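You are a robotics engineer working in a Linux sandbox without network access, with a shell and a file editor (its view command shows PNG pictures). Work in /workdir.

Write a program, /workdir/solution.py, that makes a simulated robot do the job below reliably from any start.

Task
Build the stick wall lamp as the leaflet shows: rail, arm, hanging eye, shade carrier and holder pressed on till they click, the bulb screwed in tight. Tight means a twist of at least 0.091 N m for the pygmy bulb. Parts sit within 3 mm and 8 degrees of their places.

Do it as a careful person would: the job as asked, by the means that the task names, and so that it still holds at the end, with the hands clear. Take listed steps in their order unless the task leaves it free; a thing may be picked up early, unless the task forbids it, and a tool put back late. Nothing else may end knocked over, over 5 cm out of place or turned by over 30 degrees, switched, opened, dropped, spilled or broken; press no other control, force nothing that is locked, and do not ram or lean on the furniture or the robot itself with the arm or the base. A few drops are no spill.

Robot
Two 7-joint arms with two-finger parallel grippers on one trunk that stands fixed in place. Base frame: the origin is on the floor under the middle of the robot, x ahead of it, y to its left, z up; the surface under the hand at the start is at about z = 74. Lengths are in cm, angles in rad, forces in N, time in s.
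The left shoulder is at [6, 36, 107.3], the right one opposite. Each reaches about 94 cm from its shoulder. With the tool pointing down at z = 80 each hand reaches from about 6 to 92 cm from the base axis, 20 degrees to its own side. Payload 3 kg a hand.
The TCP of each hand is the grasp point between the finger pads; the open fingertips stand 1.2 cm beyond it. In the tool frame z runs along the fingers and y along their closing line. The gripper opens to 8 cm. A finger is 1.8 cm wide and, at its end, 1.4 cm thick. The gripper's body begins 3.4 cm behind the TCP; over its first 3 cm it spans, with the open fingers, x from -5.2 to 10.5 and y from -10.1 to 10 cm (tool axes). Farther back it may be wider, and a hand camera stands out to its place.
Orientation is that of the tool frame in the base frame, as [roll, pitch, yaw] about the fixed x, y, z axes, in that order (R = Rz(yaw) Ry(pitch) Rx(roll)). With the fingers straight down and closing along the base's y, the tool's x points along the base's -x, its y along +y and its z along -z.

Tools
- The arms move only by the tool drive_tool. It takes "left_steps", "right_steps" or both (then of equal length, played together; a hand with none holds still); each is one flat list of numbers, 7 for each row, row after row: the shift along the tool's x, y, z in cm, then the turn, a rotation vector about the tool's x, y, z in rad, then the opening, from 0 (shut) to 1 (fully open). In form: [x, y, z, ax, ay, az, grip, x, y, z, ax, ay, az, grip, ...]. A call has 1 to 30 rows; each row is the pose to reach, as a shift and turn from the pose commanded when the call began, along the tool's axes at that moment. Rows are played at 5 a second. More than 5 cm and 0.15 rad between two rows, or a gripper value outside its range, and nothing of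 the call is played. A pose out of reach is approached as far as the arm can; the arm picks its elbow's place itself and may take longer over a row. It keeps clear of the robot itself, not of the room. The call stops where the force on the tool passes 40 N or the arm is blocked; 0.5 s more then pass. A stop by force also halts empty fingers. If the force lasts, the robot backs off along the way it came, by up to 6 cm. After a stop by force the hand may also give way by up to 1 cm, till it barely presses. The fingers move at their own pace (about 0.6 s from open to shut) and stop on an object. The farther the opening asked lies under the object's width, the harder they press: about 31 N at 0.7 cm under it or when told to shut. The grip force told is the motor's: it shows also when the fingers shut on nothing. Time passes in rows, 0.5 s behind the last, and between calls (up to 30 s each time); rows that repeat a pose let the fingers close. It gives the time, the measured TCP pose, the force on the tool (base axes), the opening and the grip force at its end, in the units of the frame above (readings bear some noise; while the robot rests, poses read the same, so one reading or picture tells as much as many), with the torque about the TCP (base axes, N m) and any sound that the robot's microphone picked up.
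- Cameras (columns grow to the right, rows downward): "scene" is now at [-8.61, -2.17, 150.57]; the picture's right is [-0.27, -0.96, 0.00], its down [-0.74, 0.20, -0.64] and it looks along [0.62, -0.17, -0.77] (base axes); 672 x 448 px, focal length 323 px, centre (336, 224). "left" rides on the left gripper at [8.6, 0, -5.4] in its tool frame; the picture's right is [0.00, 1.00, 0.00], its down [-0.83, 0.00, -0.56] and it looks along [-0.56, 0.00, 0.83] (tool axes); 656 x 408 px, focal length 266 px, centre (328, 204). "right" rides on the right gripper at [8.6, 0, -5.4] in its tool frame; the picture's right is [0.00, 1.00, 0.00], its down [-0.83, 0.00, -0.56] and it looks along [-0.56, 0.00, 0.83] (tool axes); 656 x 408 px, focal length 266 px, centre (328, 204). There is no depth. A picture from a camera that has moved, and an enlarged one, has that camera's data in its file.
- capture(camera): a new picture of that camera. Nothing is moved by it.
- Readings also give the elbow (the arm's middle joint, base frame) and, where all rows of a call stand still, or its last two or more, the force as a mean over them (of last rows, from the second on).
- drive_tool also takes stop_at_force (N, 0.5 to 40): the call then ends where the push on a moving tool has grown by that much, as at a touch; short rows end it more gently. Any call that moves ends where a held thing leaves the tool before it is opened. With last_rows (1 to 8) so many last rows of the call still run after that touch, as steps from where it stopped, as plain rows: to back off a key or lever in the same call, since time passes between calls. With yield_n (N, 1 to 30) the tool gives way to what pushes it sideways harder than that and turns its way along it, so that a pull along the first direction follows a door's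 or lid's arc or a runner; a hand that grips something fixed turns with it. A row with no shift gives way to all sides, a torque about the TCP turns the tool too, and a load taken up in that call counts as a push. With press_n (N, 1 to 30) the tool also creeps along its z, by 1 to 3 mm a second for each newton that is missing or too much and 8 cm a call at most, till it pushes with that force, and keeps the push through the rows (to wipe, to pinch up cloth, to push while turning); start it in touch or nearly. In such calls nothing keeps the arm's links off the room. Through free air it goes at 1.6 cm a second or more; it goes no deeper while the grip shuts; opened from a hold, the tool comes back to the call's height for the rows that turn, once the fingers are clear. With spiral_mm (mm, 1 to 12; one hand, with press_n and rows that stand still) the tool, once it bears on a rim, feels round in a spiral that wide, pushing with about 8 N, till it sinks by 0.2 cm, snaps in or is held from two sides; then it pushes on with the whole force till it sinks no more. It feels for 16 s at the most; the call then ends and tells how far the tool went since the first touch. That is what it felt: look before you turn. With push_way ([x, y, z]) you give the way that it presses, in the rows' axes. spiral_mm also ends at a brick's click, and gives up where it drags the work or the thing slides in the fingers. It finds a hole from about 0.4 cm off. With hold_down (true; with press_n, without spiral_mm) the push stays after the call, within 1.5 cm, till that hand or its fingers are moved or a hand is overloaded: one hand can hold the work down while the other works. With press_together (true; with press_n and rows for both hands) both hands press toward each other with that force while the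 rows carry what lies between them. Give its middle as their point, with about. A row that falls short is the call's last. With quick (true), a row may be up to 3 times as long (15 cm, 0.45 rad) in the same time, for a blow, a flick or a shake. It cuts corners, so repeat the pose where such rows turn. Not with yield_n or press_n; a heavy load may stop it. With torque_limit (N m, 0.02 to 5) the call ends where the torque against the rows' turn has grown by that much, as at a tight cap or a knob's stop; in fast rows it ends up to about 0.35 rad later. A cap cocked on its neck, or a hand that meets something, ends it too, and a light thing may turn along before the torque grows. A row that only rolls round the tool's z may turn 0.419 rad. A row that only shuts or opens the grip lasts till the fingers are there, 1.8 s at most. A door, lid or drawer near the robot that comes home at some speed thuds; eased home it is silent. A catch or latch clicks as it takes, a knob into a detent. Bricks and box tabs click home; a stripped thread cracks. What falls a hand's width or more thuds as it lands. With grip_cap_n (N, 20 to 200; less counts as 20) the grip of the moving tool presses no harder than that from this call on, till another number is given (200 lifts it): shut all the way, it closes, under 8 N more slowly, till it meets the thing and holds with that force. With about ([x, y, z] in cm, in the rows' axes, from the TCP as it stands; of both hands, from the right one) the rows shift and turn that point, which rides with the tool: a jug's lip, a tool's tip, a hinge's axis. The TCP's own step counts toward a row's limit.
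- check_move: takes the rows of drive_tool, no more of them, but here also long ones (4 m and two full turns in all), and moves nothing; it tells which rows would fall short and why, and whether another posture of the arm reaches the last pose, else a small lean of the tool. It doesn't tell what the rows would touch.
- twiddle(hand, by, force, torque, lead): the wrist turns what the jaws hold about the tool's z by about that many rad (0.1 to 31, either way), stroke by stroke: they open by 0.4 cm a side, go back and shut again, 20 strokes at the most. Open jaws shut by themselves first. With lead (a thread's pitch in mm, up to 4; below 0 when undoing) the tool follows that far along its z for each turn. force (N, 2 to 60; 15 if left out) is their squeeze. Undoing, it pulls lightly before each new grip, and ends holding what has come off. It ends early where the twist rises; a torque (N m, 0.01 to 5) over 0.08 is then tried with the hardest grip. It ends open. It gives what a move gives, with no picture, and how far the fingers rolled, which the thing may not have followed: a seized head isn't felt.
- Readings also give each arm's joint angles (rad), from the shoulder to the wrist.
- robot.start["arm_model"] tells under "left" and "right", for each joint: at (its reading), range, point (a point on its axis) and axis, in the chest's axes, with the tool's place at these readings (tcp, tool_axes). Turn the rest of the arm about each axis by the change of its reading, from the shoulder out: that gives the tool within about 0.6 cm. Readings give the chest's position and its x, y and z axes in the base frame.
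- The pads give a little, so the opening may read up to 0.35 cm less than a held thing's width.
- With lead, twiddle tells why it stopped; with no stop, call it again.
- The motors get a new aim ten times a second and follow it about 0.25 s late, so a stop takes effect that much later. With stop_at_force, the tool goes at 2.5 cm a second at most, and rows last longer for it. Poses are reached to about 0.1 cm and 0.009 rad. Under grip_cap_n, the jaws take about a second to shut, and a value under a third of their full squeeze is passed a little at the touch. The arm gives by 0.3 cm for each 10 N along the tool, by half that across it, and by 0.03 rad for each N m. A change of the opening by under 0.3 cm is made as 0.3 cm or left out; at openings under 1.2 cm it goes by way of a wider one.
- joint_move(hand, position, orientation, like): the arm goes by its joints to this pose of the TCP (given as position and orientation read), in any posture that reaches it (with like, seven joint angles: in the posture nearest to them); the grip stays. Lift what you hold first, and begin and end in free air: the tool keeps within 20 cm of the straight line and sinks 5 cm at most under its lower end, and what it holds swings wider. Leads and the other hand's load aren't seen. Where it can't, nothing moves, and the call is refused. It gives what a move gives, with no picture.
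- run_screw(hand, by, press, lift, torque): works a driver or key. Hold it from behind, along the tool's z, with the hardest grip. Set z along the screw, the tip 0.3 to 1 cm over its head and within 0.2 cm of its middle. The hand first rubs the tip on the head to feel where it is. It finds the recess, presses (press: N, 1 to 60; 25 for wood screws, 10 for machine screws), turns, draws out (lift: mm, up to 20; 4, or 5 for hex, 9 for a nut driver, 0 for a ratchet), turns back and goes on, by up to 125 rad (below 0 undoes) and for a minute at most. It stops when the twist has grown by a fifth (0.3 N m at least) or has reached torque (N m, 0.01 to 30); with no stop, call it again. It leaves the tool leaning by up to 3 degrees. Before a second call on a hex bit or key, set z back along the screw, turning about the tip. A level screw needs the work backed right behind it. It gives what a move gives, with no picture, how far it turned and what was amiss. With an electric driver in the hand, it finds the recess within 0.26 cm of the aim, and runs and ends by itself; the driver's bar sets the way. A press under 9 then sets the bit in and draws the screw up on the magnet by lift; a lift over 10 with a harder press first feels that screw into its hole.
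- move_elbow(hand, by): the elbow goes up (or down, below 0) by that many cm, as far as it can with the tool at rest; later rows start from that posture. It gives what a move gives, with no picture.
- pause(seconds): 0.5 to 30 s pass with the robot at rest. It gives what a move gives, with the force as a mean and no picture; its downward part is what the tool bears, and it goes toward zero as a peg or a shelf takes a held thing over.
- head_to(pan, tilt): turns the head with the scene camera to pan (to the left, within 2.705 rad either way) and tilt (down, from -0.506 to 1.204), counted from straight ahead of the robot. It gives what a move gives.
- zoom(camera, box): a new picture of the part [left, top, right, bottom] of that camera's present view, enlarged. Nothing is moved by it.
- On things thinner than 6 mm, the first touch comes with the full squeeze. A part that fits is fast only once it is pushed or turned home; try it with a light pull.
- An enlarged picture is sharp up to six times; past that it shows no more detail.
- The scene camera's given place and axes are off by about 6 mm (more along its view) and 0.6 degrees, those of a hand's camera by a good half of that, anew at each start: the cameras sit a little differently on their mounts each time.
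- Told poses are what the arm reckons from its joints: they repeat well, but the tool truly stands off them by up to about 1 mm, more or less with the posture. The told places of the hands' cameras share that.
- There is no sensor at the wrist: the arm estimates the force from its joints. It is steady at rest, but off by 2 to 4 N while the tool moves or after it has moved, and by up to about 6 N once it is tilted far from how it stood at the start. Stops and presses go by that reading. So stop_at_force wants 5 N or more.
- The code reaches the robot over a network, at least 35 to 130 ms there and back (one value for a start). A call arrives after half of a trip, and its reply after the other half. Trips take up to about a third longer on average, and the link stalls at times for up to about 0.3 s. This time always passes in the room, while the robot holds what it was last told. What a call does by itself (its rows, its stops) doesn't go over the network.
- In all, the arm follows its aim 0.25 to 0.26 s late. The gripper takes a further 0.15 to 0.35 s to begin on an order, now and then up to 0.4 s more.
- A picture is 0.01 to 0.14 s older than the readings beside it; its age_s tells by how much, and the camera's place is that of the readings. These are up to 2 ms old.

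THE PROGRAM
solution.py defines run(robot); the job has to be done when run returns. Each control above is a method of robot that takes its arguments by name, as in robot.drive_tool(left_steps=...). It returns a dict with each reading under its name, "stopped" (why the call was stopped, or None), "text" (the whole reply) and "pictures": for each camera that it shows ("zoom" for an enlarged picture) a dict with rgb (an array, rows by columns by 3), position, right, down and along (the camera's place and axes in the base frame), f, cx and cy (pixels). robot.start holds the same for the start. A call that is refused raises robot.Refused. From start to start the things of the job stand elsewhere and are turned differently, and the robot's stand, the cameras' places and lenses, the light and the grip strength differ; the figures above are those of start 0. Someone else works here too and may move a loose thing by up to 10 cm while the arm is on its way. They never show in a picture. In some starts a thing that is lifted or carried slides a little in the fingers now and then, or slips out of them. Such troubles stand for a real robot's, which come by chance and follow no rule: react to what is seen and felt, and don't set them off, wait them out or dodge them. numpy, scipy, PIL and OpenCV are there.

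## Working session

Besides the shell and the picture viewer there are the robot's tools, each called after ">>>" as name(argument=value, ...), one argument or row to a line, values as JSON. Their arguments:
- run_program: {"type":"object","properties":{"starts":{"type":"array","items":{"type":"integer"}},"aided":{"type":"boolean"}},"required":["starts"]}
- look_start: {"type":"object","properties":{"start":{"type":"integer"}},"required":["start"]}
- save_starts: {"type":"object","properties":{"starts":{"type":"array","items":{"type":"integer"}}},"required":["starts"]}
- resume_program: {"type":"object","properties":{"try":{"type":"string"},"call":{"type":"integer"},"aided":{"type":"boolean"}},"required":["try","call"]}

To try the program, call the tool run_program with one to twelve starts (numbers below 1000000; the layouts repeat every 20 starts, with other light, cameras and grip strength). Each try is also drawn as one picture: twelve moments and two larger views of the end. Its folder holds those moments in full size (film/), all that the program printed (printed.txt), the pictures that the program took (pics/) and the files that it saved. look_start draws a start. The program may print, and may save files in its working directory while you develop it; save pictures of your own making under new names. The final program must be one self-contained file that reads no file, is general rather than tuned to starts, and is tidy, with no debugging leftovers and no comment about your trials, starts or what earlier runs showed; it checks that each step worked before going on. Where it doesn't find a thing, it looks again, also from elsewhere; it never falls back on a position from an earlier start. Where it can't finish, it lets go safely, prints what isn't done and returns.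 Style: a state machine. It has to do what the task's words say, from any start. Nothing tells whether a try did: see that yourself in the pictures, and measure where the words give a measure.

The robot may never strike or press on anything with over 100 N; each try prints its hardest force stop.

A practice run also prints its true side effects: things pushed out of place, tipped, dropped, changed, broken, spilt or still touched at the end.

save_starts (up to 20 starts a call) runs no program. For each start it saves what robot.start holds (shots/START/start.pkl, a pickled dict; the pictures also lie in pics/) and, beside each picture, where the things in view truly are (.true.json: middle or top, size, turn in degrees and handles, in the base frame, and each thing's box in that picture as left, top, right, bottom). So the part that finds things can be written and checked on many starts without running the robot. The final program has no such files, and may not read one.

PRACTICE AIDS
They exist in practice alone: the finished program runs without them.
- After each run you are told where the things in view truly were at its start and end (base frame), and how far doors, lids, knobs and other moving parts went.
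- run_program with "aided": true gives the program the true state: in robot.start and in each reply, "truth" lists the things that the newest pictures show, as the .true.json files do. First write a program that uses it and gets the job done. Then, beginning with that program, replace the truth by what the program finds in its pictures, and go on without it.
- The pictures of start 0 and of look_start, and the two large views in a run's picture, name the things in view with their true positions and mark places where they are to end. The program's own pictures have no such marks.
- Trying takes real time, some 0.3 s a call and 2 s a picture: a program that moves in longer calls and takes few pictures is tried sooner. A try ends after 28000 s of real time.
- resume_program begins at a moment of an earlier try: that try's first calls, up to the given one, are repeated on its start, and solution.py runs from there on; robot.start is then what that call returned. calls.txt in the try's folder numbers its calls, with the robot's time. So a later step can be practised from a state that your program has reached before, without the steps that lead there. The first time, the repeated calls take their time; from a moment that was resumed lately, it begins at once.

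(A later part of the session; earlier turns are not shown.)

```bash
cd /workdir && cat src/f_job.py
```

```text
# ---------------------------------------------------------------------------- the job

PATIENCE = 12           # setbacks that are put up with in one step
SLIDE = 2.0             # how far a part may slide in the fingers and still be held
BULB_STEP = [kind for kind, _ in STEPS].index(BULB)
BULB_TURN = 9.2         # how far it turns till it is tight
BULB_PITCH = 2.8        # of its thread, in mm
BULB_TWIST = 0.2        # N m, with a margin over what counts as tight


class Job:
    """The state machine.  Each state is a method that returns the next one."""

    def __init__(self, robot):
        self.link, self.scene = Link(robot), Scene()
        self.hands = [Hand(self.link, side, self.scene) for side in ("left", "right")]
        self.hands[0].partner, self.hands[1].partner = self.hands[::-1]
        self.worker = self.hands[0]
        self.item = self.plan = None
        self.views = []                       # the newest wide views
        self.missed = []                      # tool poses at which the present part was not got
        self.setbacks = [0] * (len(STEPS) + 1)
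        self.hitches = 0                      # the setbacks since the part in hand was taken
        self.rounds = 0                       # attempts at what is being done just now
        self.clicks = 0                       # those heard before the present part was taken
        self.screwed, self.tight = 0.0, False

    def run(self):
        state = self.survey
        while state:
            try:
                state = state()
            except SETBACKS as trouble:
                print(f"Setback: {trouble}")
                self.setbacks[len(self.scene.placed)] += 1
                self.hitches += 1
                state = self.recover if self.troubles <= PATIENCE else self.give_up

    # ---- helpers

    @property
    def kind(self):
        return self.scene.kind

    @property
    def troubles(self):
        return self.setbacks[len(self.scene.placed)]

    @property
    def clicked(self):
        """Whether the present part was heard to click into its place."""
        return bool(self.scene.undone) and self.kind.clicks and self.link.clicks > self.clicks

    def once_more(self, limit, reason):
        self.rounds += 1
        if self.rounds > limit:
            self.rounds = 0
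            raise Trouble(reason)

    def sight_board(self):
        return find_board(self.link("capture", camera="scene")["pictures"]["scene"])

    def scan(self):
        self.views = []
        for hand in self.hands:
            if not hand.load:
                hand.partner.park()
                self.views += hand.scan()

    def find_lamp(self, volume):
        found = max(find_standing(self.views, volume, self.scene.lamp, 0, 2), key=lambda f: f[0], default=None)
        if found is None:
            raise Trouble("the back plate was not found")
        self.scene.plate = found[1].pose

    def post(self, hand, region, busy=()):
        """Takes a hand to its own side of a region, to watch it, clear of the other one at these poses."""
        spot = region.mean(0)
        others = [Body(hand_shape(OPEN), tool) for tool in busy]
        rise = 0.45 if spot[2] < 8 else 0.22
        asides = np.roll((0.55, 0.35, 0.8, 0.2), -self.troubles - self.rounds)
        goals = [hand.facing(spot, distance, PI / 2 - hand.sign * (PI / 2 - aside), rise + lift - 0.97)
                 for distance, aside, lift in itertools.product((25, 30, 34), asides, (0, 0.25))]
        obstacles, bends = self.scene.obstacles(), hand.solve(goals)[0][:, 5]
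        free = [goal for goal, bend in zip(goals, bends)
                if bend > 0.2 and clearance(hand.shape, goal, obstacles, 2.7) >= 2.7
                and clearance(hand.shape, goal, others, 4.2) >= 4.2]
        return hand.travel_to_any(free) is not None

    def grip(self, hand, grasp, at):
        """Closes the fingers on the part, which they centre and square between them."""
        hand.set_gap(0, self.kind.squeeze)
        log('gap', hand.gap, 'for', grasp.width)
        if hand.gap < 0.08 or abs(hand.gap - grasp.width) > 0.3:
            raise Trouble(f"the fingers did not close on the {self.kind.name}")
        off = to_vector(inverse(hand.tool) @ at @ grasp.pose) * (1, 0, 1, 0, 1, 0)
        hand.load = Body(self.kind.shape, from_vector(off) @ inverse(grasp.pose))
        self.worker, self.hitches = hand, 0

    def onward(self):
        """The state that goes on with the part in hand."""
        seat = self.plan.seat
        return self.set_down if seat is None else self.carry if seat.hand is self.worker else self.hand_over

    def next_task(self):
        loose = BULB_STEP in self.scene.placed and not self.tight
        return self.steady if loose else self.approach if self.scene.undone else self.review

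    def twist(self, by):
        """Turns the bulb.  Tells whether it was the twist that ended this."""
        hand = self.worker
        reply = self.link("twiddle", hand=hand.side, by=by, force=15, torque=BULB_TWIST, lead=np.sign(by) * BULB_PITCH)
        log('twiddle', reply['stopped'], reply['fingers rolled'], reply['strokes'], hand.tool[:3, 3], self.link.readings['left_force'], self.link.readings['right_force'])
        hand.aim, hand.opening = hand.reading(), hand.gap
        self.screwed = max(0.0, self.screwed + np.sign(by) * abs(reply["fingers rolled"]))
        return "twist" in str(reply["stopped"])

    def look_at(self, points):
        self.link.settle()
        return self.worker.look(points), self.worker.partner.look(points)

    def fit_lamp(self, views, about, fixed, shape=None):
        """Fits the lamp, and lays the second view to the first by it."""
        lamp = self.scene.fit_lamp(views, 0.6, about, fixed, shape)
        views[1].play = (0.15, 0.15, 0.15, 0.003, 0.003, 0.003)
        refine(views, [lamp], fixed, (0.25, 0.15, 0.1))
        views[1].play = (0,) * 6
        return lamp

    def fit_load(self, views, fixed):
        """Fits the held part, which may have slid and swung between the fingers, and spun if it is round."""
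        kind, tool, held = self.kind, self.worker.tool, self.worker.held
        axes = axes_at(tool[:3, 3], tool[:3, 1], (held if kind.round else tool)[:3, 2])
        play = (1, 0.1, 1, 0.01 if kind.round else 0.004, 0.3, 0.3 if kind in (HOLDER, SHADE) else 0.003)
        body = Body(kind.shape, held, play, axes)
        best = locate(views, body, (0.6, 0.2, 0.6, 0, 0.12, 0), fixed)
        if best.support < 0.55:
            best = max(best, locate(views, body, (1.5, 0, SLIDE, 0, 0.6, 0), fixed), key=lambda fit: fit.evidence)
        if kind is HOLDER:
            best = locate(views, best, (0, 0, 0, 0, 0, PI / 4), fixed)
        return best

    def measure(self):
        """Finds where the held part and the lamp are, from the pictures of both hands."""
        hand, scene = self.worker, self.scene
        foot = apply(hand.held, hand.load.shape.bounds().clip(None, (9, 9, 4)))
        views = self.look_at(np.vstack([scene.fit_region(), foot]))
        lamp = self.fit_lamp(views, scene.home[:3, 3], [Body(hand.load.shape, hand.held)])
        held = self.fit_load(views, [lamp])
        views[1].play = (0.05, 0.05, 0.05, 0.002, 0.002, 0.002)
        refine(views, [lamp, held], (), (0.1, 0.07, 0.05))
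        show(self.kind.name, views, [lamp, held])
        log('measure: slid', to_vector(inverse(hand.tool) @ held.pose @ inverse(hand.load.pose)), 'sup %.2f/%.0f' % (held.support, held.seen), 'lamp', to_vector(lamp.pose), 'sup %.2f/%.0f' % (lamp.support, lamp.seen))
        if min(held.support, lamp.support) < SURE:
            raise Trouble(f"the {self.kind.name} and the lamp were not both made out")
        hand.load.pose, scene.plate = inverse(hand.tool) @ held.pose, lamp.pose

    def seat_pose(self):
        """The tool pose that has the held part in its place."""
        seat = self.plan.seat
        homes = [home @ inverse(self.worker.load.pose) for home in self.scene.homes()]
        return min(homes, key=lambda tool: apart(tool, seat.tool)[1])

    def offset(self):
        """Where the held part stands from its place."""
        held = self.worker.held
        return to_vector(inverse(self.scene.nearest_home(held)) @ held)

    def note_placed(self):
        step = self.scene.undone[0]
        self.scene.note(step, pose(STEPS[step][1]))
        self.rounds, self.clicks = 0, self.link.clicks
        return step

    def inspect(self, views, steps):
        """How far the parts of these steps stand from their places; None for one that does not show there."""
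        scene = self.scene
        rest = scene.built(set(scene.placed) - set(steps))
        parts = [Body(STEPS[step][0].shape, scene.plate @ scene.placed[step]) for step in steps]
        lamp = self.fit_lamp(views, parts[0].pose[:3, 3], parts, rest)
        if lamp.support < SURE:
            raise Trouble("the lamp was not made out")
        scene.plate = lamp.pose
        homes = [scene.plate @ scene.placed[step] for step in steps]
        parts = [Body(part.shape, home, (0.3, 0.1, 0.5, 0.1, 0.05, 0.03), home) for part, home in zip(parts, homes)]
        for k, step in enumerate(steps):
            ranges = (0.2, 0.12, 0.4, 0.18, 0, 0) if STEPS[step][0] is BRACE else (0.2, 0.2, 0.8, 0, 0, 0)
            parts[k] = locate(views, parts[k], ranges, [lamp, *parts[:k], *parts[k + 1:]])
        show('inspect', views, [lamp, *parts])
        log('inspect', *[(to_vector(inverse(h) @ p.pose), '%.2f/%.0f' % (p.support, p.seen)) for h, p in zip(homes, parts)], 'lamp', to_vector(lamp.pose)[[0, 1, 5]], '%.2f' % lamp.support)
        return [to_vector(inverse(home) @ part.pose) if part.support > SURE else None
                for home, part in zip(homes, parts)]

    def undo(self, step):
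        self.scene.last_seen = apply(self.scene.plate, STEPS[step][1])
        self.scene.note(step, None)
        raise Trouble(f"the {STEPS[step][0].name} does not sit in its place")

    def withdraw(self, hand):
        """Takes a hand back by feel till it is clear of the things.  A part that has clicked stays where it is."""
        hand.relax()
        if self.clicked:
            self.note_placed()
            self.worker.load = None
        if not hand.load and hand.opening < hand.gap - 0.1:
            hand.let_go()
        for _ in range(5):
            if hand.room(hand.tool, 2) >= 2:
                break
            hand.move(raised(hand.tool, 3) if hand.load else backed(hand.tool, 3), 1.0, stop_at_force=12)

    def lower(self, depth):
        """Takes the held part straight down till it bears on something, and lets it go."""
        hand = self.worker
        hand.feel(-depth * Z, 6)
        hand.relax()
        self.scene.last_seen = apply(hand.held, hand.load.shape.middle)
        hand.let_go()
        hand.go(backed(hand.tool, 5), 1.0)

    # ---- states: finding things

    def survey(self):
        """Finds the board, calibrates the hand cameras, and finds the plate and the parts on their stands."""
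        board = self.sight_board()
        for pan in (0.0, -0.5, 0.5):
            if board is None:
                self.link("head_to", pan=pan, tilt=0.85)
                board = self.sight_board()
        if board is None:
            for hand in self.hands:
                hand.move(inverse(hand.board) @ pose((-4, 5 * hand.sign, 5)) @ hand.reading(), stop_at_force=10)
            raise Trouble("the board was not found")
        for hand in self.hands:
            hand.board = board
        self.scan()
        scene, volume = self.scene, carve(self.views)
        self.find_lamp(volume)
        found = [(merit, Item(kind, fit.pose, True)) for kind in dict(STEPS) for merit, fit in
                 find_standing(self.views, volume, kind.stored, kind.stand_z, kind.headings)]
        for _, item in sorted(found, key=lambda option: -option[0]):
            middle = apply(item.pose, [item.kind.shape.middle])
            if scene.lacks(item.kind) and not any(body.near(middle, 1) for body in scene.bodies()):
                scene.items.append(item)
        if len(scene.items) == len(STEPS):
            scene.background = ndimage.grey_dilation(oddness(self.views, scene.bodies(), scene.plate)[1], 3)
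        return self.approach

    def recover(self):
        """Frees the hands from whatever they were at."""
        self.link.settle()
        if self.scene.plate is None:
            return self.survey
        for hand in sorted(self.hands, key=lambda hand: hand.load is not None):
            self.withdraw(hand)
        return self.search

    def search(self):
        """Looks the board over again, and forgets the parts that are not where they were."""
        scene, board = self.scene, self.sight_board()
        if board is not None and apart(board, self.worker.board)[0] > 3:
            for hand in self.hands:
                hand.board = board
        self.scan()
        lamp = scene.fit_lamp(self.views, 1.0, scene.plate[:3, 3])
        log('search: lamp', to_vector(lamp.pose), '%.2f' % lamp.support)
        if lamp.support > SURE:
            scene.plate = lamp.pose
        else:
            self.find_lamp(carve(self.views))
        if self.worker.load:
            return self.onward() if self.hitches % 3 else self.set_down
        for item in list(scene.items):
            fit = item.fitted(self.views, 0.5, scene.bodies(item)[-1:])
            log('  ', item.kind.name, '%.2f/%.0f' % (fit.support, fit.seen), to_vector(inverse(item.pose) @ fit.pose))
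            if item.stored and fit.support > SURE:
                item.pose = fit.pose
            else:
                scene.remove(item)
        return self.next_task()

    def hunt(self):
        """Looks closely wherever the missing part may lie, from where it was last seen outward."""
        scene, kind = self.scene, self.kind
        radius, bodies, best = kind.shape.radius, scene.bodies(), None
        points, odd = oddness(self.views, bodies, scene.plate)
        spots = odd_spots(points, np.maximum(odd - scene.background, 0), radius, scene.last_seen)
        if np.linalg.norm((scene.last_seen - scene.home[:3, 3])[:2]) < 3:
            spots.insert(0, scene.home[:3, 3])
        elif np.linalg.norm((np.array(spots[:2]) - scene.last_seen)[:, :2], axis=1).min() > 2.5:
            spots.insert(1, scene.last_seen * (1, 1, 0))
        log('hunt', kind.name, scene.last_seen, np.array(spots).round(1).tolist())
        for spot in spots:
            hand, reach = self.hands[int(spot[0] > 0)], max(3.0, 0.7 * radius)
            hand.partner.park()
            views = hand.look_round(spot + square(radius + 0.7 * reach, 0, radius))
            dump('hunt', views)
            fit = find_fallen(views, kind, spot, reach, bodies) if len(views) > 1 else None
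            log('  spot', spot, len(views), fit and (to_vector(fit.pose), '%.2f/%.0f' % (fit.support, fit.seen)))
            if fit is None or fit.support < CHANCE or fit.seen < 6 * radius:
                continue
< truncated lines 302-348 >
...n', describe(plan))
        self.plan, self.worker = plan, hand
        self.missed.append(tool)
        self.link.settle()
        view = hand.look(apply(item.pose, item.body().shape.bounds(0.8)))
        fit = item.fitted([view], 0.5, [Body(scene.lamp, scene.plate)])
        show(kind.name, [view], [fit])
        log('sight', to_vector(inverse(item.pose) @ fit.pose), '%.2f/%.0f' % (fit.support, fit.seen))
        if fit.support < (CLEAR if item.stored else SURE):
            raise Trouble(f"the {kind.name} is not where it was")
        item.pose = plan.pick.at = fit.pose
        return self.pick

    def drag(self):
        """Draws a part that has rolled in between the board and the leaflet out lengthwise, under the fingertips."""
        item, shape = self.item, self.kind.shape
        self.once_more(3, f"the {self.kind.name} cannot be drawn clear")
        middle = apply(item.pose, shape.middle)
        way = unit(item.pose[:3, 2] * (1, 1, 0)) * np.sign(item.pose[0, 2] * middle[0])
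        top = middle + (shape.middle[2] - 2) * way + shape.high[0] * Z
        hand = self.worker = self.hands[int(way[0] > 0)]
        hand.partner.park()
        hand.set_gap(0)
        hand.travel(tool_pose(top + 3 * Z, PI / 2), 1.2)
        if not hand.feel(-2.3 * Z, 7, 0.1):
            raise Trouble(f"the {self.kind.name} is not where it was")
        start, length = hand.tool, min(BOARD[0] + 1 - abs(top[0]), 2 / max(abs(way[1]), 0.08))
        log('drag', top, way, length, to_vector(start), self.link.readings[hand.side + '_force'])
        hand.move(pose(length * way) @ start, 0.9, press_n=8)
        log('dragged', to_vector(hand.tool), self.link.readings[hand.side + '_force'])
        self.scene.remove(item)
        self.scene.last_seen = middle + (hand.tool - start)[:3, 3]
        hand.go(raised(hand.tool, 3), 0.5)
        hand.set_gap(OPEN)
        return self.search

    def pick(self):
        """Takes the part and lifts it.  For a flat one the fingertips feel for what it lies on."""
        hold, item = self.plan.pick, self.item
        hand = hold.hand
        tips = apply(hold.tool, fingers_shape(hold.grasp.opening).wire)[:, 2].min()
        over = tips - apply(item.pose, np.vstack(item.kind.shape.corners))[:, 2].min()
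        low = not item.stored and over < 0.2
        hand.go(backed(hold.tool, 2.5))
        if hand.creep(raised(hold.tool, 0.35 - over if low else 0)) > 0.25:
            raise Trouble(f"the fingers met something at the {self.kind.name}")
        if low:
            touched = hand.feel(-0.7 * Z, 7, 0.1)
            hand.move(raised(hand.tool, max(over, 0) + 0.06) if touched else hold.tool)
        log('at', to_vector(inverse(hold.tool) @ hand.tool), low, over)
        self.scene.remove(item)
        self.grip(hand, hold.grasp, item.pose)
        self.missed, self.rounds, self.clicks = [], 0, self.link.clicks
        hand.go(raised(hand.tool, 3.5), 1.0)
        return self.onward()

    def hand_over(self):
        """The other hand takes the part in the grasp in which it can be put in."""
        giver, grasp, meeting = self.worker, self.plan.seat.grasp, self.plan.meeting
        taker = giver.partner
        taker.set_gap(grasp.opening)
        taker.park()
        giver.travel(meeting @ inverse(giver.load.pose), 1.0)
        taker.travel(backed(meeting @ grasp.pose, STAND_OFF), 1.0)
        for back in (5, 2.5):
            views = self.look_at(apply(giver.held, giver.load.shape.bounds(1.0)))
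            held = self.fit_load(views, [])
            views[0].play = (0.1, 0.1, 0.1, 0.002, 0.002, 0.002)
            refine(views, [held], (), (0.15, 0.1, 0.06))
            show('over', views, [held])
            log('hand over', to_vector(inverse(giver.held) @ held.pose), '%.2f/%.0f' % (held.support, held.seen))
            if held.support < SURE:
                raise Trouble(f"the {self.kind.name} was not made out in the fingers")
            giver.load.pose = inverse(giver.tool) @ held.pose
            taker.go(backed(held.pose @ grasp.pose, back), 2.0)
        if taker.creep(held.pose @ grasp.pose) > 0.25:
            raise Trouble(f"the fingers met something at the {self.kind.name}")
        self.grip(taker, grasp, held.pose)
        giver.let_go(0.35)
        giver.go(backed(giver.tool, STAND_OFF), 1.5)
        giver.park()
        return self.carry

    def set_down(self):
        """Lays the part on a free piece of the board, as it lay before."""
        hand = self.worker
        hand.partner.park()
        holds = open_places(hand, self.plan.pick.at)
        if hand.travel_to_any([raised(hold.tool, 2.5) for hold in holds[:20]], 1.0) is None:
            raise Trouble(f"there is no room to set the {self.kind.name} down")
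        self.lower(3.5)
        return self.search

    # ---- states: putting it in

    def carry(self):
        """Brings the part over its place, low for as far as the way is free, and down by feel in case it has slid."""
        hand, kind = self.worker, self.kind
        end = raised(self.seat_pose(), kind.entry + kind.hover)
        goal, region = raised(end, SLIDE), self.scene.fit_region()
        if not self.post(hand.partner, region, [hand.tool, goal, end]):
            hand.partner.park()
        way = (hand.tool - goal)[:3, 3]
        if way[2] < -6 and np.linalg.norm(way[:2]) > 19:
            low = pose(np.r_[16 * unit(way[:2]), way[2]]) @ goal
            if hand.free([hand.tool, low], 1.2) and hand.reaches(low):
                hand.go(low)
        hand.travel(goal, 1.0)
        if hand.partner.parked and not self.post(hand.partner, region, [goal, end]):
            raise Trouble("there is no place for the watching hand")
        hand.feel(-SLIDE * Z, 6, 0.4)
        return self.align

    def align(self):
        """Brings the part square and just over its place, by sight."""
        hand, kind = self.worker, self.kind
        if self.clicked:
            return self.release
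        self.once_more(7, f"the {kind.name} does not go in")
        self.measure()
        off = self.offset()
        log('off', off)
        if off[2] > kind.entry + 3:
            hand.go(raised(self.seat_pose(), off[2]), 0.5)
            hand.feel((kind.entry + 1.0 - off[2]) * Z, 6, 0.5)
            return self.align
        if off[2] < kind.entry:
            hand.go(raised(hand.tool, kind.entry + 0.5 - off[2]), 0.5)
        hand.go(raised(self.seat_pose(), kind.entry + 0.35), 0.5)
        return self.insert if np.abs(off[:2]).max() < 0.3 and np.abs(off[3:]).max() < 0.03 * self.rounds else self.align

    def insert(self):
        """Lowers the part till it is in its place or something stops it twice at the same height."""
        hand, kind = self.worker, self.kind
        height = np.inf
        while height - self.offset()[2] > 0.08 and self.offset()[2] > (0.2 if kind.clicks else 0.06):
            height = self.offset()[2]
            way = (self.seat_pose() - hand.tool)[:3, 3]
            hand.feel(way + 0.2 * unit(way), 6, 0.2)
            log('in', self.offset(), hand.link.readings[hand.side + '_force'], self.link.clicks)
        if self.offset()[2] > (1.2 if kind.clicks or kind is BULB else 0.3):
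            return self.align
        return self.press if kind.clicks else self.release

    def press(self):
        """Pushes in short strokes till the part is down and has clicked."""
        hand = self.worker
        rest, depth = hand.push, self.offset()[2] + 0.45
        for _ in range(8):
            error = (self.seat_pose() - hand.tool)[:2, 3]
            met = hand.feel(np.r_[0.7 * error, -depth], min(36 - hand.push + rest, 30), 0.1)
            log('press', met, self.offset(), hand.link.readings[hand.side + '_force'], self.link.clicks)
            if met or hand.push > 33 or self.clicked and self.offset()[2] < 0.2:
                break
            depth = 0.25
        hand.relax()
        return self.release if self.clicked else self.align

    def release(self):
        """Lets the part go and sees that it stays in its place."""
        hand, kind, region = self.worker, self.kind, self.scene.fit_region()
        step = self.note_placed()
        hand.let_go()
        hand.go(backed(hand.tool, 3.5), 1.0)
        if kind is BRACE:
            return self.review
        off, = self.inspect(self.look_at(region), [step])
        if self.link.clicks < self.clicks if kind.clicks else off is None or np.linalg.norm(off[:2]) > 0.3:
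            self.undo(step)
        return self.next_task()

    def steady(self):
        """The right hand goes over the bulb; the left takes the holder, so that no other joint bears the twist."""
        scene, (hand, self.worker) = self.scene, self.hands
        barrel = apply(scene.plate, STEPS[BULB_STEP][1])
        hand.park()
        self.worker.set_gap(BULB.width + 1.6)
        self.worker.travel(tool_pose(barrel + BULB.grips[0] + 4 * Z, PI), 1.0)
        hand.set_gap(6)
        obstacles = scene.obstacles()
        goals = [tool_pose(barrel, aside, -PI / 2) for aside in (0.0, 0.3, -0.15, 0.45)]
        before = hand.travel_to_any(backed(goal, 16) for goal in goals if hand.strain([goal])[0] < np.inf and all(
            clearance(hand.shape, backed(goal, back), obstacles, 1) > 0.2 for back in (0, 2, 4, 8, 12)))
        if before is None:
            raise Trouble("the holder cannot be reached from the side")
        hand.go(backed(before, -12))
        self.link.settle()
        lamp = scene.fit_lamp([hand.look(barrel + square(4, -8.5, 2.5))], 0.3, barrel)
        shift, across = apply(lamp.pose, STEPS[BULB_STEP][1]) - barrel, before[:3, 1]
        log('steady', yaw_of(before), 'shift', shift, lamp.support)
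        if lamp.support < SURE:
            raise Trouble("the lamp is not where it was")
        if hand.creep(pose(across * (across @ shift)) @ backed(before, -16)) > 0.25:
            raise Trouble("the fingers met something at the holder")
        hand.set_gap(HOLDER.width + 0.7)
        hand.set_gap(0)
        if abs(hand.gap - HOLDER.width) > 0.3:
            raise Trouble("the fingers did not close on the holder")
        return self.tighten

    def tighten(self):
        """Screws the bulb in till the twist rises twice.  If that comes too early, it is backed off and begun anew."""
        hand, holding, scene = self.worker, self.worker.partner, self.scene
        barrel, clicks = apply(scene.plate, STEPS[BULB_STEP][1]), self.link.clicks
        self.link.settle()
        lamp = scene.fit_lamp([hand.look(barrel + square(4, -4, 6))], 0.3, barrel)
        log('axis', apply(lamp.pose, STEPS[BULB_STEP][1]) - barrel, lamp.support)
        if lamp.support > SURE:
            barrel[:2] = apply(lamp.pose, STEPS[BULB_STEP][1])[:2]
        grasp = tool_pose(barrel + BULB.grips[0], PI)
        hand.go(raised(grasp, 3.5))
        if hand.creep(grasp) > 0.25:
            raise Trouble("the fingers met something at the bulb")
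        hand.set_gap(0, BULB.squeeze)
        if abs(hand.gap - BULB.width) > 0.3:
            self.undo(BULB_STEP)
        stops = [self.twist(by) for by in (20, 3)]
        self.tight = all(stops) and self.screwed > 0.7 * BULB_TURN
        if all(stops) and not self.tight:
            self.twist(-self.screwed - 0.5)
        hand.set_gap(BULB.width + 1.6)
        hand.go(raised(hand.tool, 4), 1.0)
        holding.feel(-0.25 * Z, 5, 0.05)
        if self.link.clicks < clicks:
            holding.feel(-1.2 * Z, 28, 0.1)
            holding.relax()
        holding.let_go(0.3)
        holding.set_gap(6)
        holding.go(backed(holding.tool, 16), 1.5)
        if not self.tight:
            raise Trouble("the bulb is not tight")
        scene.note(BULB_STEP, raised(scene.placed[BULB_STEP], -BULB_TURN / (2 * PI) * BULB_PITCH / 10))
        log('tight', self.screwed, self.link.clicks - clicks)
        holding.park()
        return self.approach

    def review(self):
        """Sees that the braces stand upright in their slots.  If they seem not to, it first looks again."""
        scene = self.scene
        hand = self.worker = self.hands[int(scene.plate[0, 0] < 0)]
        steps = [step for step in scene.placed if STEPS[step][0] is BRACE]
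        region = apply(scene.plate, box(-10, -2, -3, 3, 0, 8))
        if not scene.undone and not self.post(hand.partner, region):
            hand.partner.park()
        if not self.post(hand, region):
            hand.partner.park()
            if not self.post(hand, region):
                raise Trouble("there is no place from which to see the braces")
        leaning = False
        for step, off in zip(steps, self.inspect(self.look_at(region), steps)):
            if off is None or np.linalg.norm(off[:3]) > 0.3 or off[3] * np.sign(STEPS[step][1][1]) > 0.07:
                self.rounds += 1
                return self.review if self.rounds == 1 else self.undo(step)
            leaning |= abs(off[3]) > 0.05
        return self.straighten if leaning else self.next_task() if scene.undone else self.finish

    def straighten(self):
        """Brings the fingers together about the braces, which tips one that leans outward back upright."""
        hand, scene = self.worker, self.scene
        self.once_more(3, "the braces do not stay upright")
        holds = [Hold(hand, Grasp(backed(tool_pose((x, 0, z), yaw, pitch), 0.9), 2.9, 5.0, -z), scene.plate)
                 for x, z in ((-4.9, 5.4), (-5.4, 4.7), (-6.4, 3.4)) for yaw in (0, PI) for pitch in span(1.4, 0.1)]
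        holds = feasible(holds, lambda tool: [backed(tool, back) for back in (0, 2, 4, 7)], scene.obstacles())
        hand.set_gap(5.0)
        before = hand.travel_to_any([backed(hold.tool, 7) for hold in holds[:20]], 1.2)
        if before is None or hand.creep(backed(before, -7)) > 0.3:
            raise Trouble("the braces cannot be reached")
        log('straighten', to_vector(inverse(scene.plate) @ hand.tool))
        for gap in (3.8, 3.3, 2.9, 3.3, 5.0):
            hand.set_gap(gap)
        hand.go(before, 1.5)
        return self.review

    # ---- states: the end

    def finish(self):
        for hand in self.hands:
            hand.park()
        print("The lamp is built.")

    def give_up(self):
        """Puts down what is held, takes the hands clear and tells what is left."""
        def attempt(action, *arguments):
            try:
                action(*arguments)
            except SETBACKS as trouble:
                print(f"Setback: {trouble}")

        if self.scene.plate is not None:
            for hand in self.hands:
                attempt(self.withdraw, hand)
            if self.worker.load:
                attempt(self.set_down)
            if self.worker.load:
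                attempt(self.lower, self.worker.tool[2, 3] + BOARD_THICKNESS)
            for hand in self.hands:
                attempt(hand.park)
        left = [STEPS[step][0].name for step in self.scene.undone] or ["the last check of the braces"]
        print("Not done: " + ", ".join(left))


def run(robot):
    Job(robot).run()
```

>>> resume_program(
  try="048_start73",
  call=710,
)

```text
start 73: the program ran to its end; ended at 1443 s after 229 calls; force stops 0; side effects: none; picture: runs/051_start73/film.png
truly, at the start (base frame, cm): slatted back plate middle [47.1, -7.3, 76.6], turned -92.0 degrees; triangle brace middle [46.2, 11.3, 79.1], turned -92.0 degrees; triangle brace middle [53.2, 11.1, 79.1], turned -92.0 degrees; drum shade middle [49.6, -36.9, 81.6], turned -92.0 degrees; notched rail middle [37.3, 13.6, 77.2], turned -92.0 degrees; forked arm middle [52.0, 21.6, 81.8], turned -92.0 degrees; hanging eye middle [41.6, 24.2, 76.5], turned -92.0 degrees; shade carrier middle [37.0, -25.9, 77.2], turned -92.0 degrees; ribbed bulb holder middle [49.0, -26.3, 78.1], turned -92.0 degrees; pygmy bulb middle [36.6, -36.4, 79.1], turned -92.0 degrees; green craft board middle [45.1, -7.2, 76.1], turned -92.0 degrees; stick wall lamp leaflet middle [75.1, -0.4, 87.3], turned -92.0 degrees
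truly, at the end (base frame, cm): slatted back plate middle [46.7, -7.2, 76.6], turned -92.0 degrees; triangle brace middle [45.4, -1.1, 79.7], turned -92.0 degrees; triangle brace middle [48.2, -1.2, 79.7], turned -92.0 degrees; drum shade middle [31.7, -16.8, 81.6], turned -70.0 degrees; notched rail middle [46.8, -5.9, 77.0], turned -92.0 degrees; forked arm middle [46.9, -3.2, 82.5], turned -92.0 degrees; hanging eye middle [47.2, 3.8, 77.1], turned -92.0 degrees; shade carrier middle [46.9, -3.2, 88.5], turned -92.0 degrees; ribbed bulb holder middle [46.9, -3.2, 91.1], turned -1.0 degrees; pygmy bulb middle [46.9, -3.1, 94.3], turned 140.0 degrees; green craft board middle [45.1, -7.2, 76.1], turned -92.0 degrees
2, 3, 4, 5 (row 1: the arm would meet the other arm; short by 3.6 cm and 0.0 rad; another posture of the arm reaches the last pose)
   check row 2, 3 (row 2: the arm would meet the other arm; short by 9.2 cm and 0.0 rad; another posture of the arm reaches the last pose)
unwind left [ 0.26   0.431  0.901  2.054 -0.44   0.85  -0.194] 0.221608040201005 2.5
Setback: joint_move was refused: it found no way there; nothing moved
Setback: there is no room to set the shade down
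   check row 2, 3, 4, 5 (row 2: the arm would meet the other arm; short by 10.7 cm and 0.0 rad; another posture of the arm reaches the last pose)
   check row 2, 3, 4, 5 (row 2: the arm would meet the other arm; short by 10.7 cm and 0.0 rad; another posture of the arm reaches the last pose)
   check row 2, 3 (row 2: the arm would meet the other arm; short by 9.0 cm and 0.0 rad; another posture of the arm reaches the last pose)
unwind left [ 0.312  0.485  0.833  2.066 -0.496  0.791 -0.161] 0.0879396984924623 2.5
Setback: joint_move was refused: it found no way there; nothing moved
Not done: shade
--------------------------------------------------------------------------------------------------------------------------------------------------------------------------------------------------------------------------------------------------------------------------------------------------------------------------------------------------------------------------------------------------------------------------------------------------------------------------------------------------------------------------------------------------------------------------------------------------------------------------------------------------------------------------------------------------------------------------------------------------------------------------------------------------------------------------------------------------------------------------------------------------------------------------------------------------------------------------------------------------------------------------------------------------------------------------------------------------------------------------------------------------------------------------------------------------------------------------------------------------------------------------------------------------------------------------------------------------------------------------------------------------------------------------------------------------------
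real time 351 cpu 150
```

```bash
cd /workdir && grep -v '^-----' runs/051_start73/printed.txt | cut -c1-260 | head -120
```

```text
===== shade 1114.6
drag [17.434 18.184  3.732] [ 1.     0.006 -0.   ] 20.56637498835237 [17.42  18.193  4.879  2.222 -2.22  -0.002] [1.1, -0.4, 0.5]
dragged [37.9   18.292  4.836 -2.224  2.217  0.007] [1.0, 2.8, 7.1]
calib left 4 [45.192 -7.271 75.991 -0.001 -0.    -1.602] [ 0.005  0.158 -0.218  0.003 -0.004 -0.002] 0.8709336081257374
calib right 4 [45.201 -7.215 75.978 -0.001  0.    -1.607] [ 0.052  0.192  0.261  0.005 -0.005  0.002] 0.9775949497335568
search: lamp [-0.038  1.621  0.006 -0.001 -0.001 -0.01 ] 0.57
===== shade 1198.6
hunt shade [34.218 18.263  0.888] [[31.6, 20.4, -1.9], [34.2, 18.3, 0.0], [38.0, 20.4, -1.9], [34.0, 14.8, 0.0], [40.4, 14.4, -1.9], [26.0, 17.2, -1.9]]
  spot [31.6 20.4 -1.9] 4 (array([28.59 , 18.036,  0.877, -2.005,  0.395, -2.   ]), '0.66/929')
  closer [28.593 18.045  0.887 -0.917  1.369 -0.908] 0.67/1844
===== shade 1285.2
plan right c2.4 lean 0.30 sw 0.98 w 5.60 at [-0.2  0.4  1.7] -> left c0.1 lean 0.00 sw 0.98 w 5.60 at [0.  0.  9.6] [18.5 -6.1 10.6  0.5 -0.5 -1.1]
sight [-0.022  0.044  0.064  0.    -0.    -0.   ] 0.72/89
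at [ 0.021  0.003 -0.032  0.002 -0.004  0.003] False 1.8151197798995995
gap 5.59 for 5.6
hand over [ 0.046 -0.079  0.087 -0.002  0.006 -0.004] 0.69/329
hand over [ 0.004 -0.031 -0.061  0.001 -0.     0.   ] 0.68/338
gap 5.62 for 5.6
   check row 2, 3, 4, 5 (row 2: the arm would meet the other arm; short by 13.5 cm and 0.0 rad; another posture of the arm reaches the last pose)
   check row 1, 2, 3, 4, 5 (row 1: the arm would meet the other arm; short by 3.6 cm and 0.0 rad; another posture of the arm reaches the last pose)
   check row 2, 3 (row 2: the arm would meet the other arm; short by 11.5 cm and 0.0 rad; another posture of the arm reaches the last pose)
Setback: no free way for the left hand
   check row 2, 3, 4, 5 (row 2: the arm would meet the other arm; short by 12.3 cm and 0.0 rad; another posture of the arm reaches the last pose)
   check row 1, 2, 3, 4, 5 (row 1: the arm would meet the other arm; short by 3.6 cm and 0.0 rad; another posture of the arm reaches the last pose)
   check row 2 (row 2: the arm would meet the other arm; short by 8.7 cm and 0.0 rad; another posture of the arm reaches the last pose)
unwind left [ 0.26   0.429  0.901  2.056 -0.44   0.848 -0.194] 0.221608040201005 2.5
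Setback: joint_move was refused: it found no way there; nothing moved
   check row 2, 3, 4, 5 (row 2: the arm would meet the other arm; short by 10.8 cm and 0.0 rad; another posture of the arm reaches the last pose)
   check row 1, 2, 3, 4, 5 (row 1: the arm would meet the other arm; short by 3.6 cm and 0.0 rad; another posture of the arm reaches the last pose)
   check row 2, 3 (row 2: the arm would meet the other arm; short by 9.2 cm and 0.0 rad; another posture of the arm reaches the last pose)
unwind left [ 0.26   0.431  0.901  2.054 -0.44   0.85  -0.194] 0.221608040201005 2.5
Setback: joint_move was refused: it found no way there; nothing moved
   check row 2, 3, 4, 5 (row 2: the arm would meet the other arm; short by 10.8 cm and 0.0 rad; another posture of the arm reaches the last pose)
   check row 1, 2, 3, 4, 5 (row 1: the arm would meet the other arm; short by 3.6 cm and 0.0 rad; another posture of the arm reaches the last pose)
   check row 2, 3 (row 2: the arm would meet the other arm; short by 9.2 cm and 0.0 rad; another posture of the arm reaches the last pose)
unwind left [ 0.26   0.431  0.901  2.054 -0.44   0.85  -0.194] 0.221608040201005 2.5
Setback: joint_move was refused: it found no way there; nothing moved
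   check row 2, 3, 4, 5 (row 2: the arm would meet the other arm; short by 10.8 cm and 0.0 rad; another posture of the arm reaches the last pose)
   check row 1, 2, 3, 4, 5 (row 1: the arm would meet the other arm; short by 3.6 cm and 0.0 rad; another posture of the arm reaches the last pose)
   check row 2, 3 (row 2: the arm would meet the other arm; short by 9.2 cm and 0.0 rad; another posture of the arm reaches the last pose)
unwind left [ 0.26   0.431  0.901  2.056 -0.44   0.85  -0.194] 0.221608040201005 2.5
Setback: joint_move was refused: it found no way there; nothing moved
   check row 2, 3, 4, 5 (row 2: the arm would meet the other arm; short by 10.8 cm and 0.0 rad; another posture of the arm reaches the last pose)
   check row 1, 2, 3, 4, 5 (row 1: the arm would meet the other arm; short by 3.6 cm and 0.0 rad; another posture of the arm reaches the last pose)
   check row 2, 3 (row 2: the arm would meet the other arm; short by 9.2 cm and 0.0 rad; another posture of the arm reaches the last pose)
unwind left [ 0.26   0.431  0.901  2.054 -0.44   0.85  -0.194] 0.221608040201005 2.5
Setback: joint_move was refused: it found no way there; nothing moved
   check row 2, 3, 4, 5 (row 2: the arm would meet the other arm; short by 10.8 cm and 0.0 rad; another posture of the arm reaches the last pose)
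   check row 1, 2, 3, 4, 5 (row 1: the arm would meet the other arm; short by 3.6 cm and 0.0 rad; another posture of the arm reaches the last pose)
   check row 2, 3 (row 2: the arm would meet the other arm; short by 9.2 cm and 0.0 rad; another posture of the arm reaches the last pose)
unwind left [ 0.26   0.431  0.901  2.054 -0.44   0.85  -0.194] 0.221608040201005 2.5
Setback: joint_move was refused: it found no way there; nothing moved
   check row 2, 3, 4, 5 (row 2: the arm would meet the other arm; short by 10.8 cm and 0.0 rad; another posture of the arm reaches the last pose)
   check row 1, 2, 3, 4, 5 (row 1: the arm would meet the other arm; short by 3.6 cm and 0.0 rad; another posture of the arm reaches the last pose)
   check row 2, 3 (row 2: the arm would meet the other arm; short by 9.2 cm and 0.0 rad; another posture of the arm reaches the last pose)
unwind left [ 0.26   0.431  0.901  2.054 -0.44   0.85  -0.194] 0.221608040201005 2.5
Setback: joint_move was refused: it found no way there; nothing moved
   check row 2, 3, 4, 5 (row 2: the arm would meet the other arm; short by 10.8 cm and 0.0 rad; another posture of the arm reaches the last pose)
   check row 1, 2, 3, 4, 5 (row 1: the arm would meet the other arm; short by 3.6 cm and 0.0 rad; another posture of the arm reaches the last pose)
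   check row 2, 3 (row 2: the arm would meet the other arm; short by 9.2 cm and 0.0 rad; another posture of the arm reaches the last pose)
unwind left [ 0.26   0.431  0.901  2.056 -0.44   0.85  -0.194] 0.221608040201005 2.5
Setback: joint_move was refused: it found no way there; nothing moved
   check row 2, 3, 4, 5 (row 2: the arm would meet the other arm; short by 10.8 cm and 0.0 rad; another posture of the arm reaches the last pose)
   check row 1, 2, 3, 4, 5 (row 1: the arm would meet the other arm; short by 3.6 cm and 0.0 rad; another posture of the arm reaches the last pose)
   check row 2, 3 (row 2: the arm would meet the other arm; short by 9.2 cm and 0.0 rad; another posture of the arm reaches the last pose)
unwind left [ 0.26   0.431  0.901  2.054 -0.44   0.85  -0.194] 0.221608040201005 2.5
Setback: joint_move was refused: it found no way there; nothing moved
   check row 2, 3, 4, 5 (row 2: the arm would meet the other arm; short by 10.8 cm and 0.0 rad; another posture of the arm reaches the last pose)
   check row 1, 2, 3, 4, 5 (row 1: the arm would meet the other arm; short by 3.6 cm and 0.0 rad; another posture of the arm reaches the last pose)
   check row 2, 3 (row 2: the arm would meet the other arm; short by 9.2 cm and 0.0 rad; another posture of the arm reaches the last pose)
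unwind left [ 0.26   0.431  0.901  2.054 -0.44   0.85  -0.194] 0.221608040201005 2.5
Setback: joint_move was refused: it found no way there; nothing moved
   check row 2, 3, 4, 5 (row 2: the arm would meet the other arm; short by 10.8 cm and 0.0 rad; another posture of the arm reaches the last pose)
   check row 1, 2, 3, 4, 5 (row 1: the arm would meet the other arm; short by 3.6 cm and 0.0 rad; another posture of the arm reaches the last pose)
   check row 2, 3 (row 2: the arm would meet the other arm; short by 9.2 cm and 0.0 rad; another posture of the arm reaches the last pose)
unwind left [ 0.26   0.431  0.901  2.054 -0.44   0.85  -0.194] 0.221608040201005 2.5
Setback: joint_move was refused: it found no way there; nothing moved
Setback: there is no room to set the shade down
   check row 2, 3, 4, 5 (row 2: the arm would meet the other arm; short by 10.7 cm and 0.0 rad; another posture of the arm reaches the last pose)
   check row 2, 3, 4, 5 (row 2: the arm would meet the other arm; short by 10.7 cm and 0.0 rad; another posture of the arm reaches the last pose)
   check row 2, 3 (row 2: the arm would meet the other arm; short by 9.0 cm and 0.0 rad; another posture of the arm reaches the last pose)
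unwind left [ 0.312  0.485  0.833  2.066 -0.496  0.791 -0.161] 0.0879396984924623 2.5
Setback: joint_move was refused: it found no way there; nothing moved
Not done: shade
real time 351 cpu 150
```

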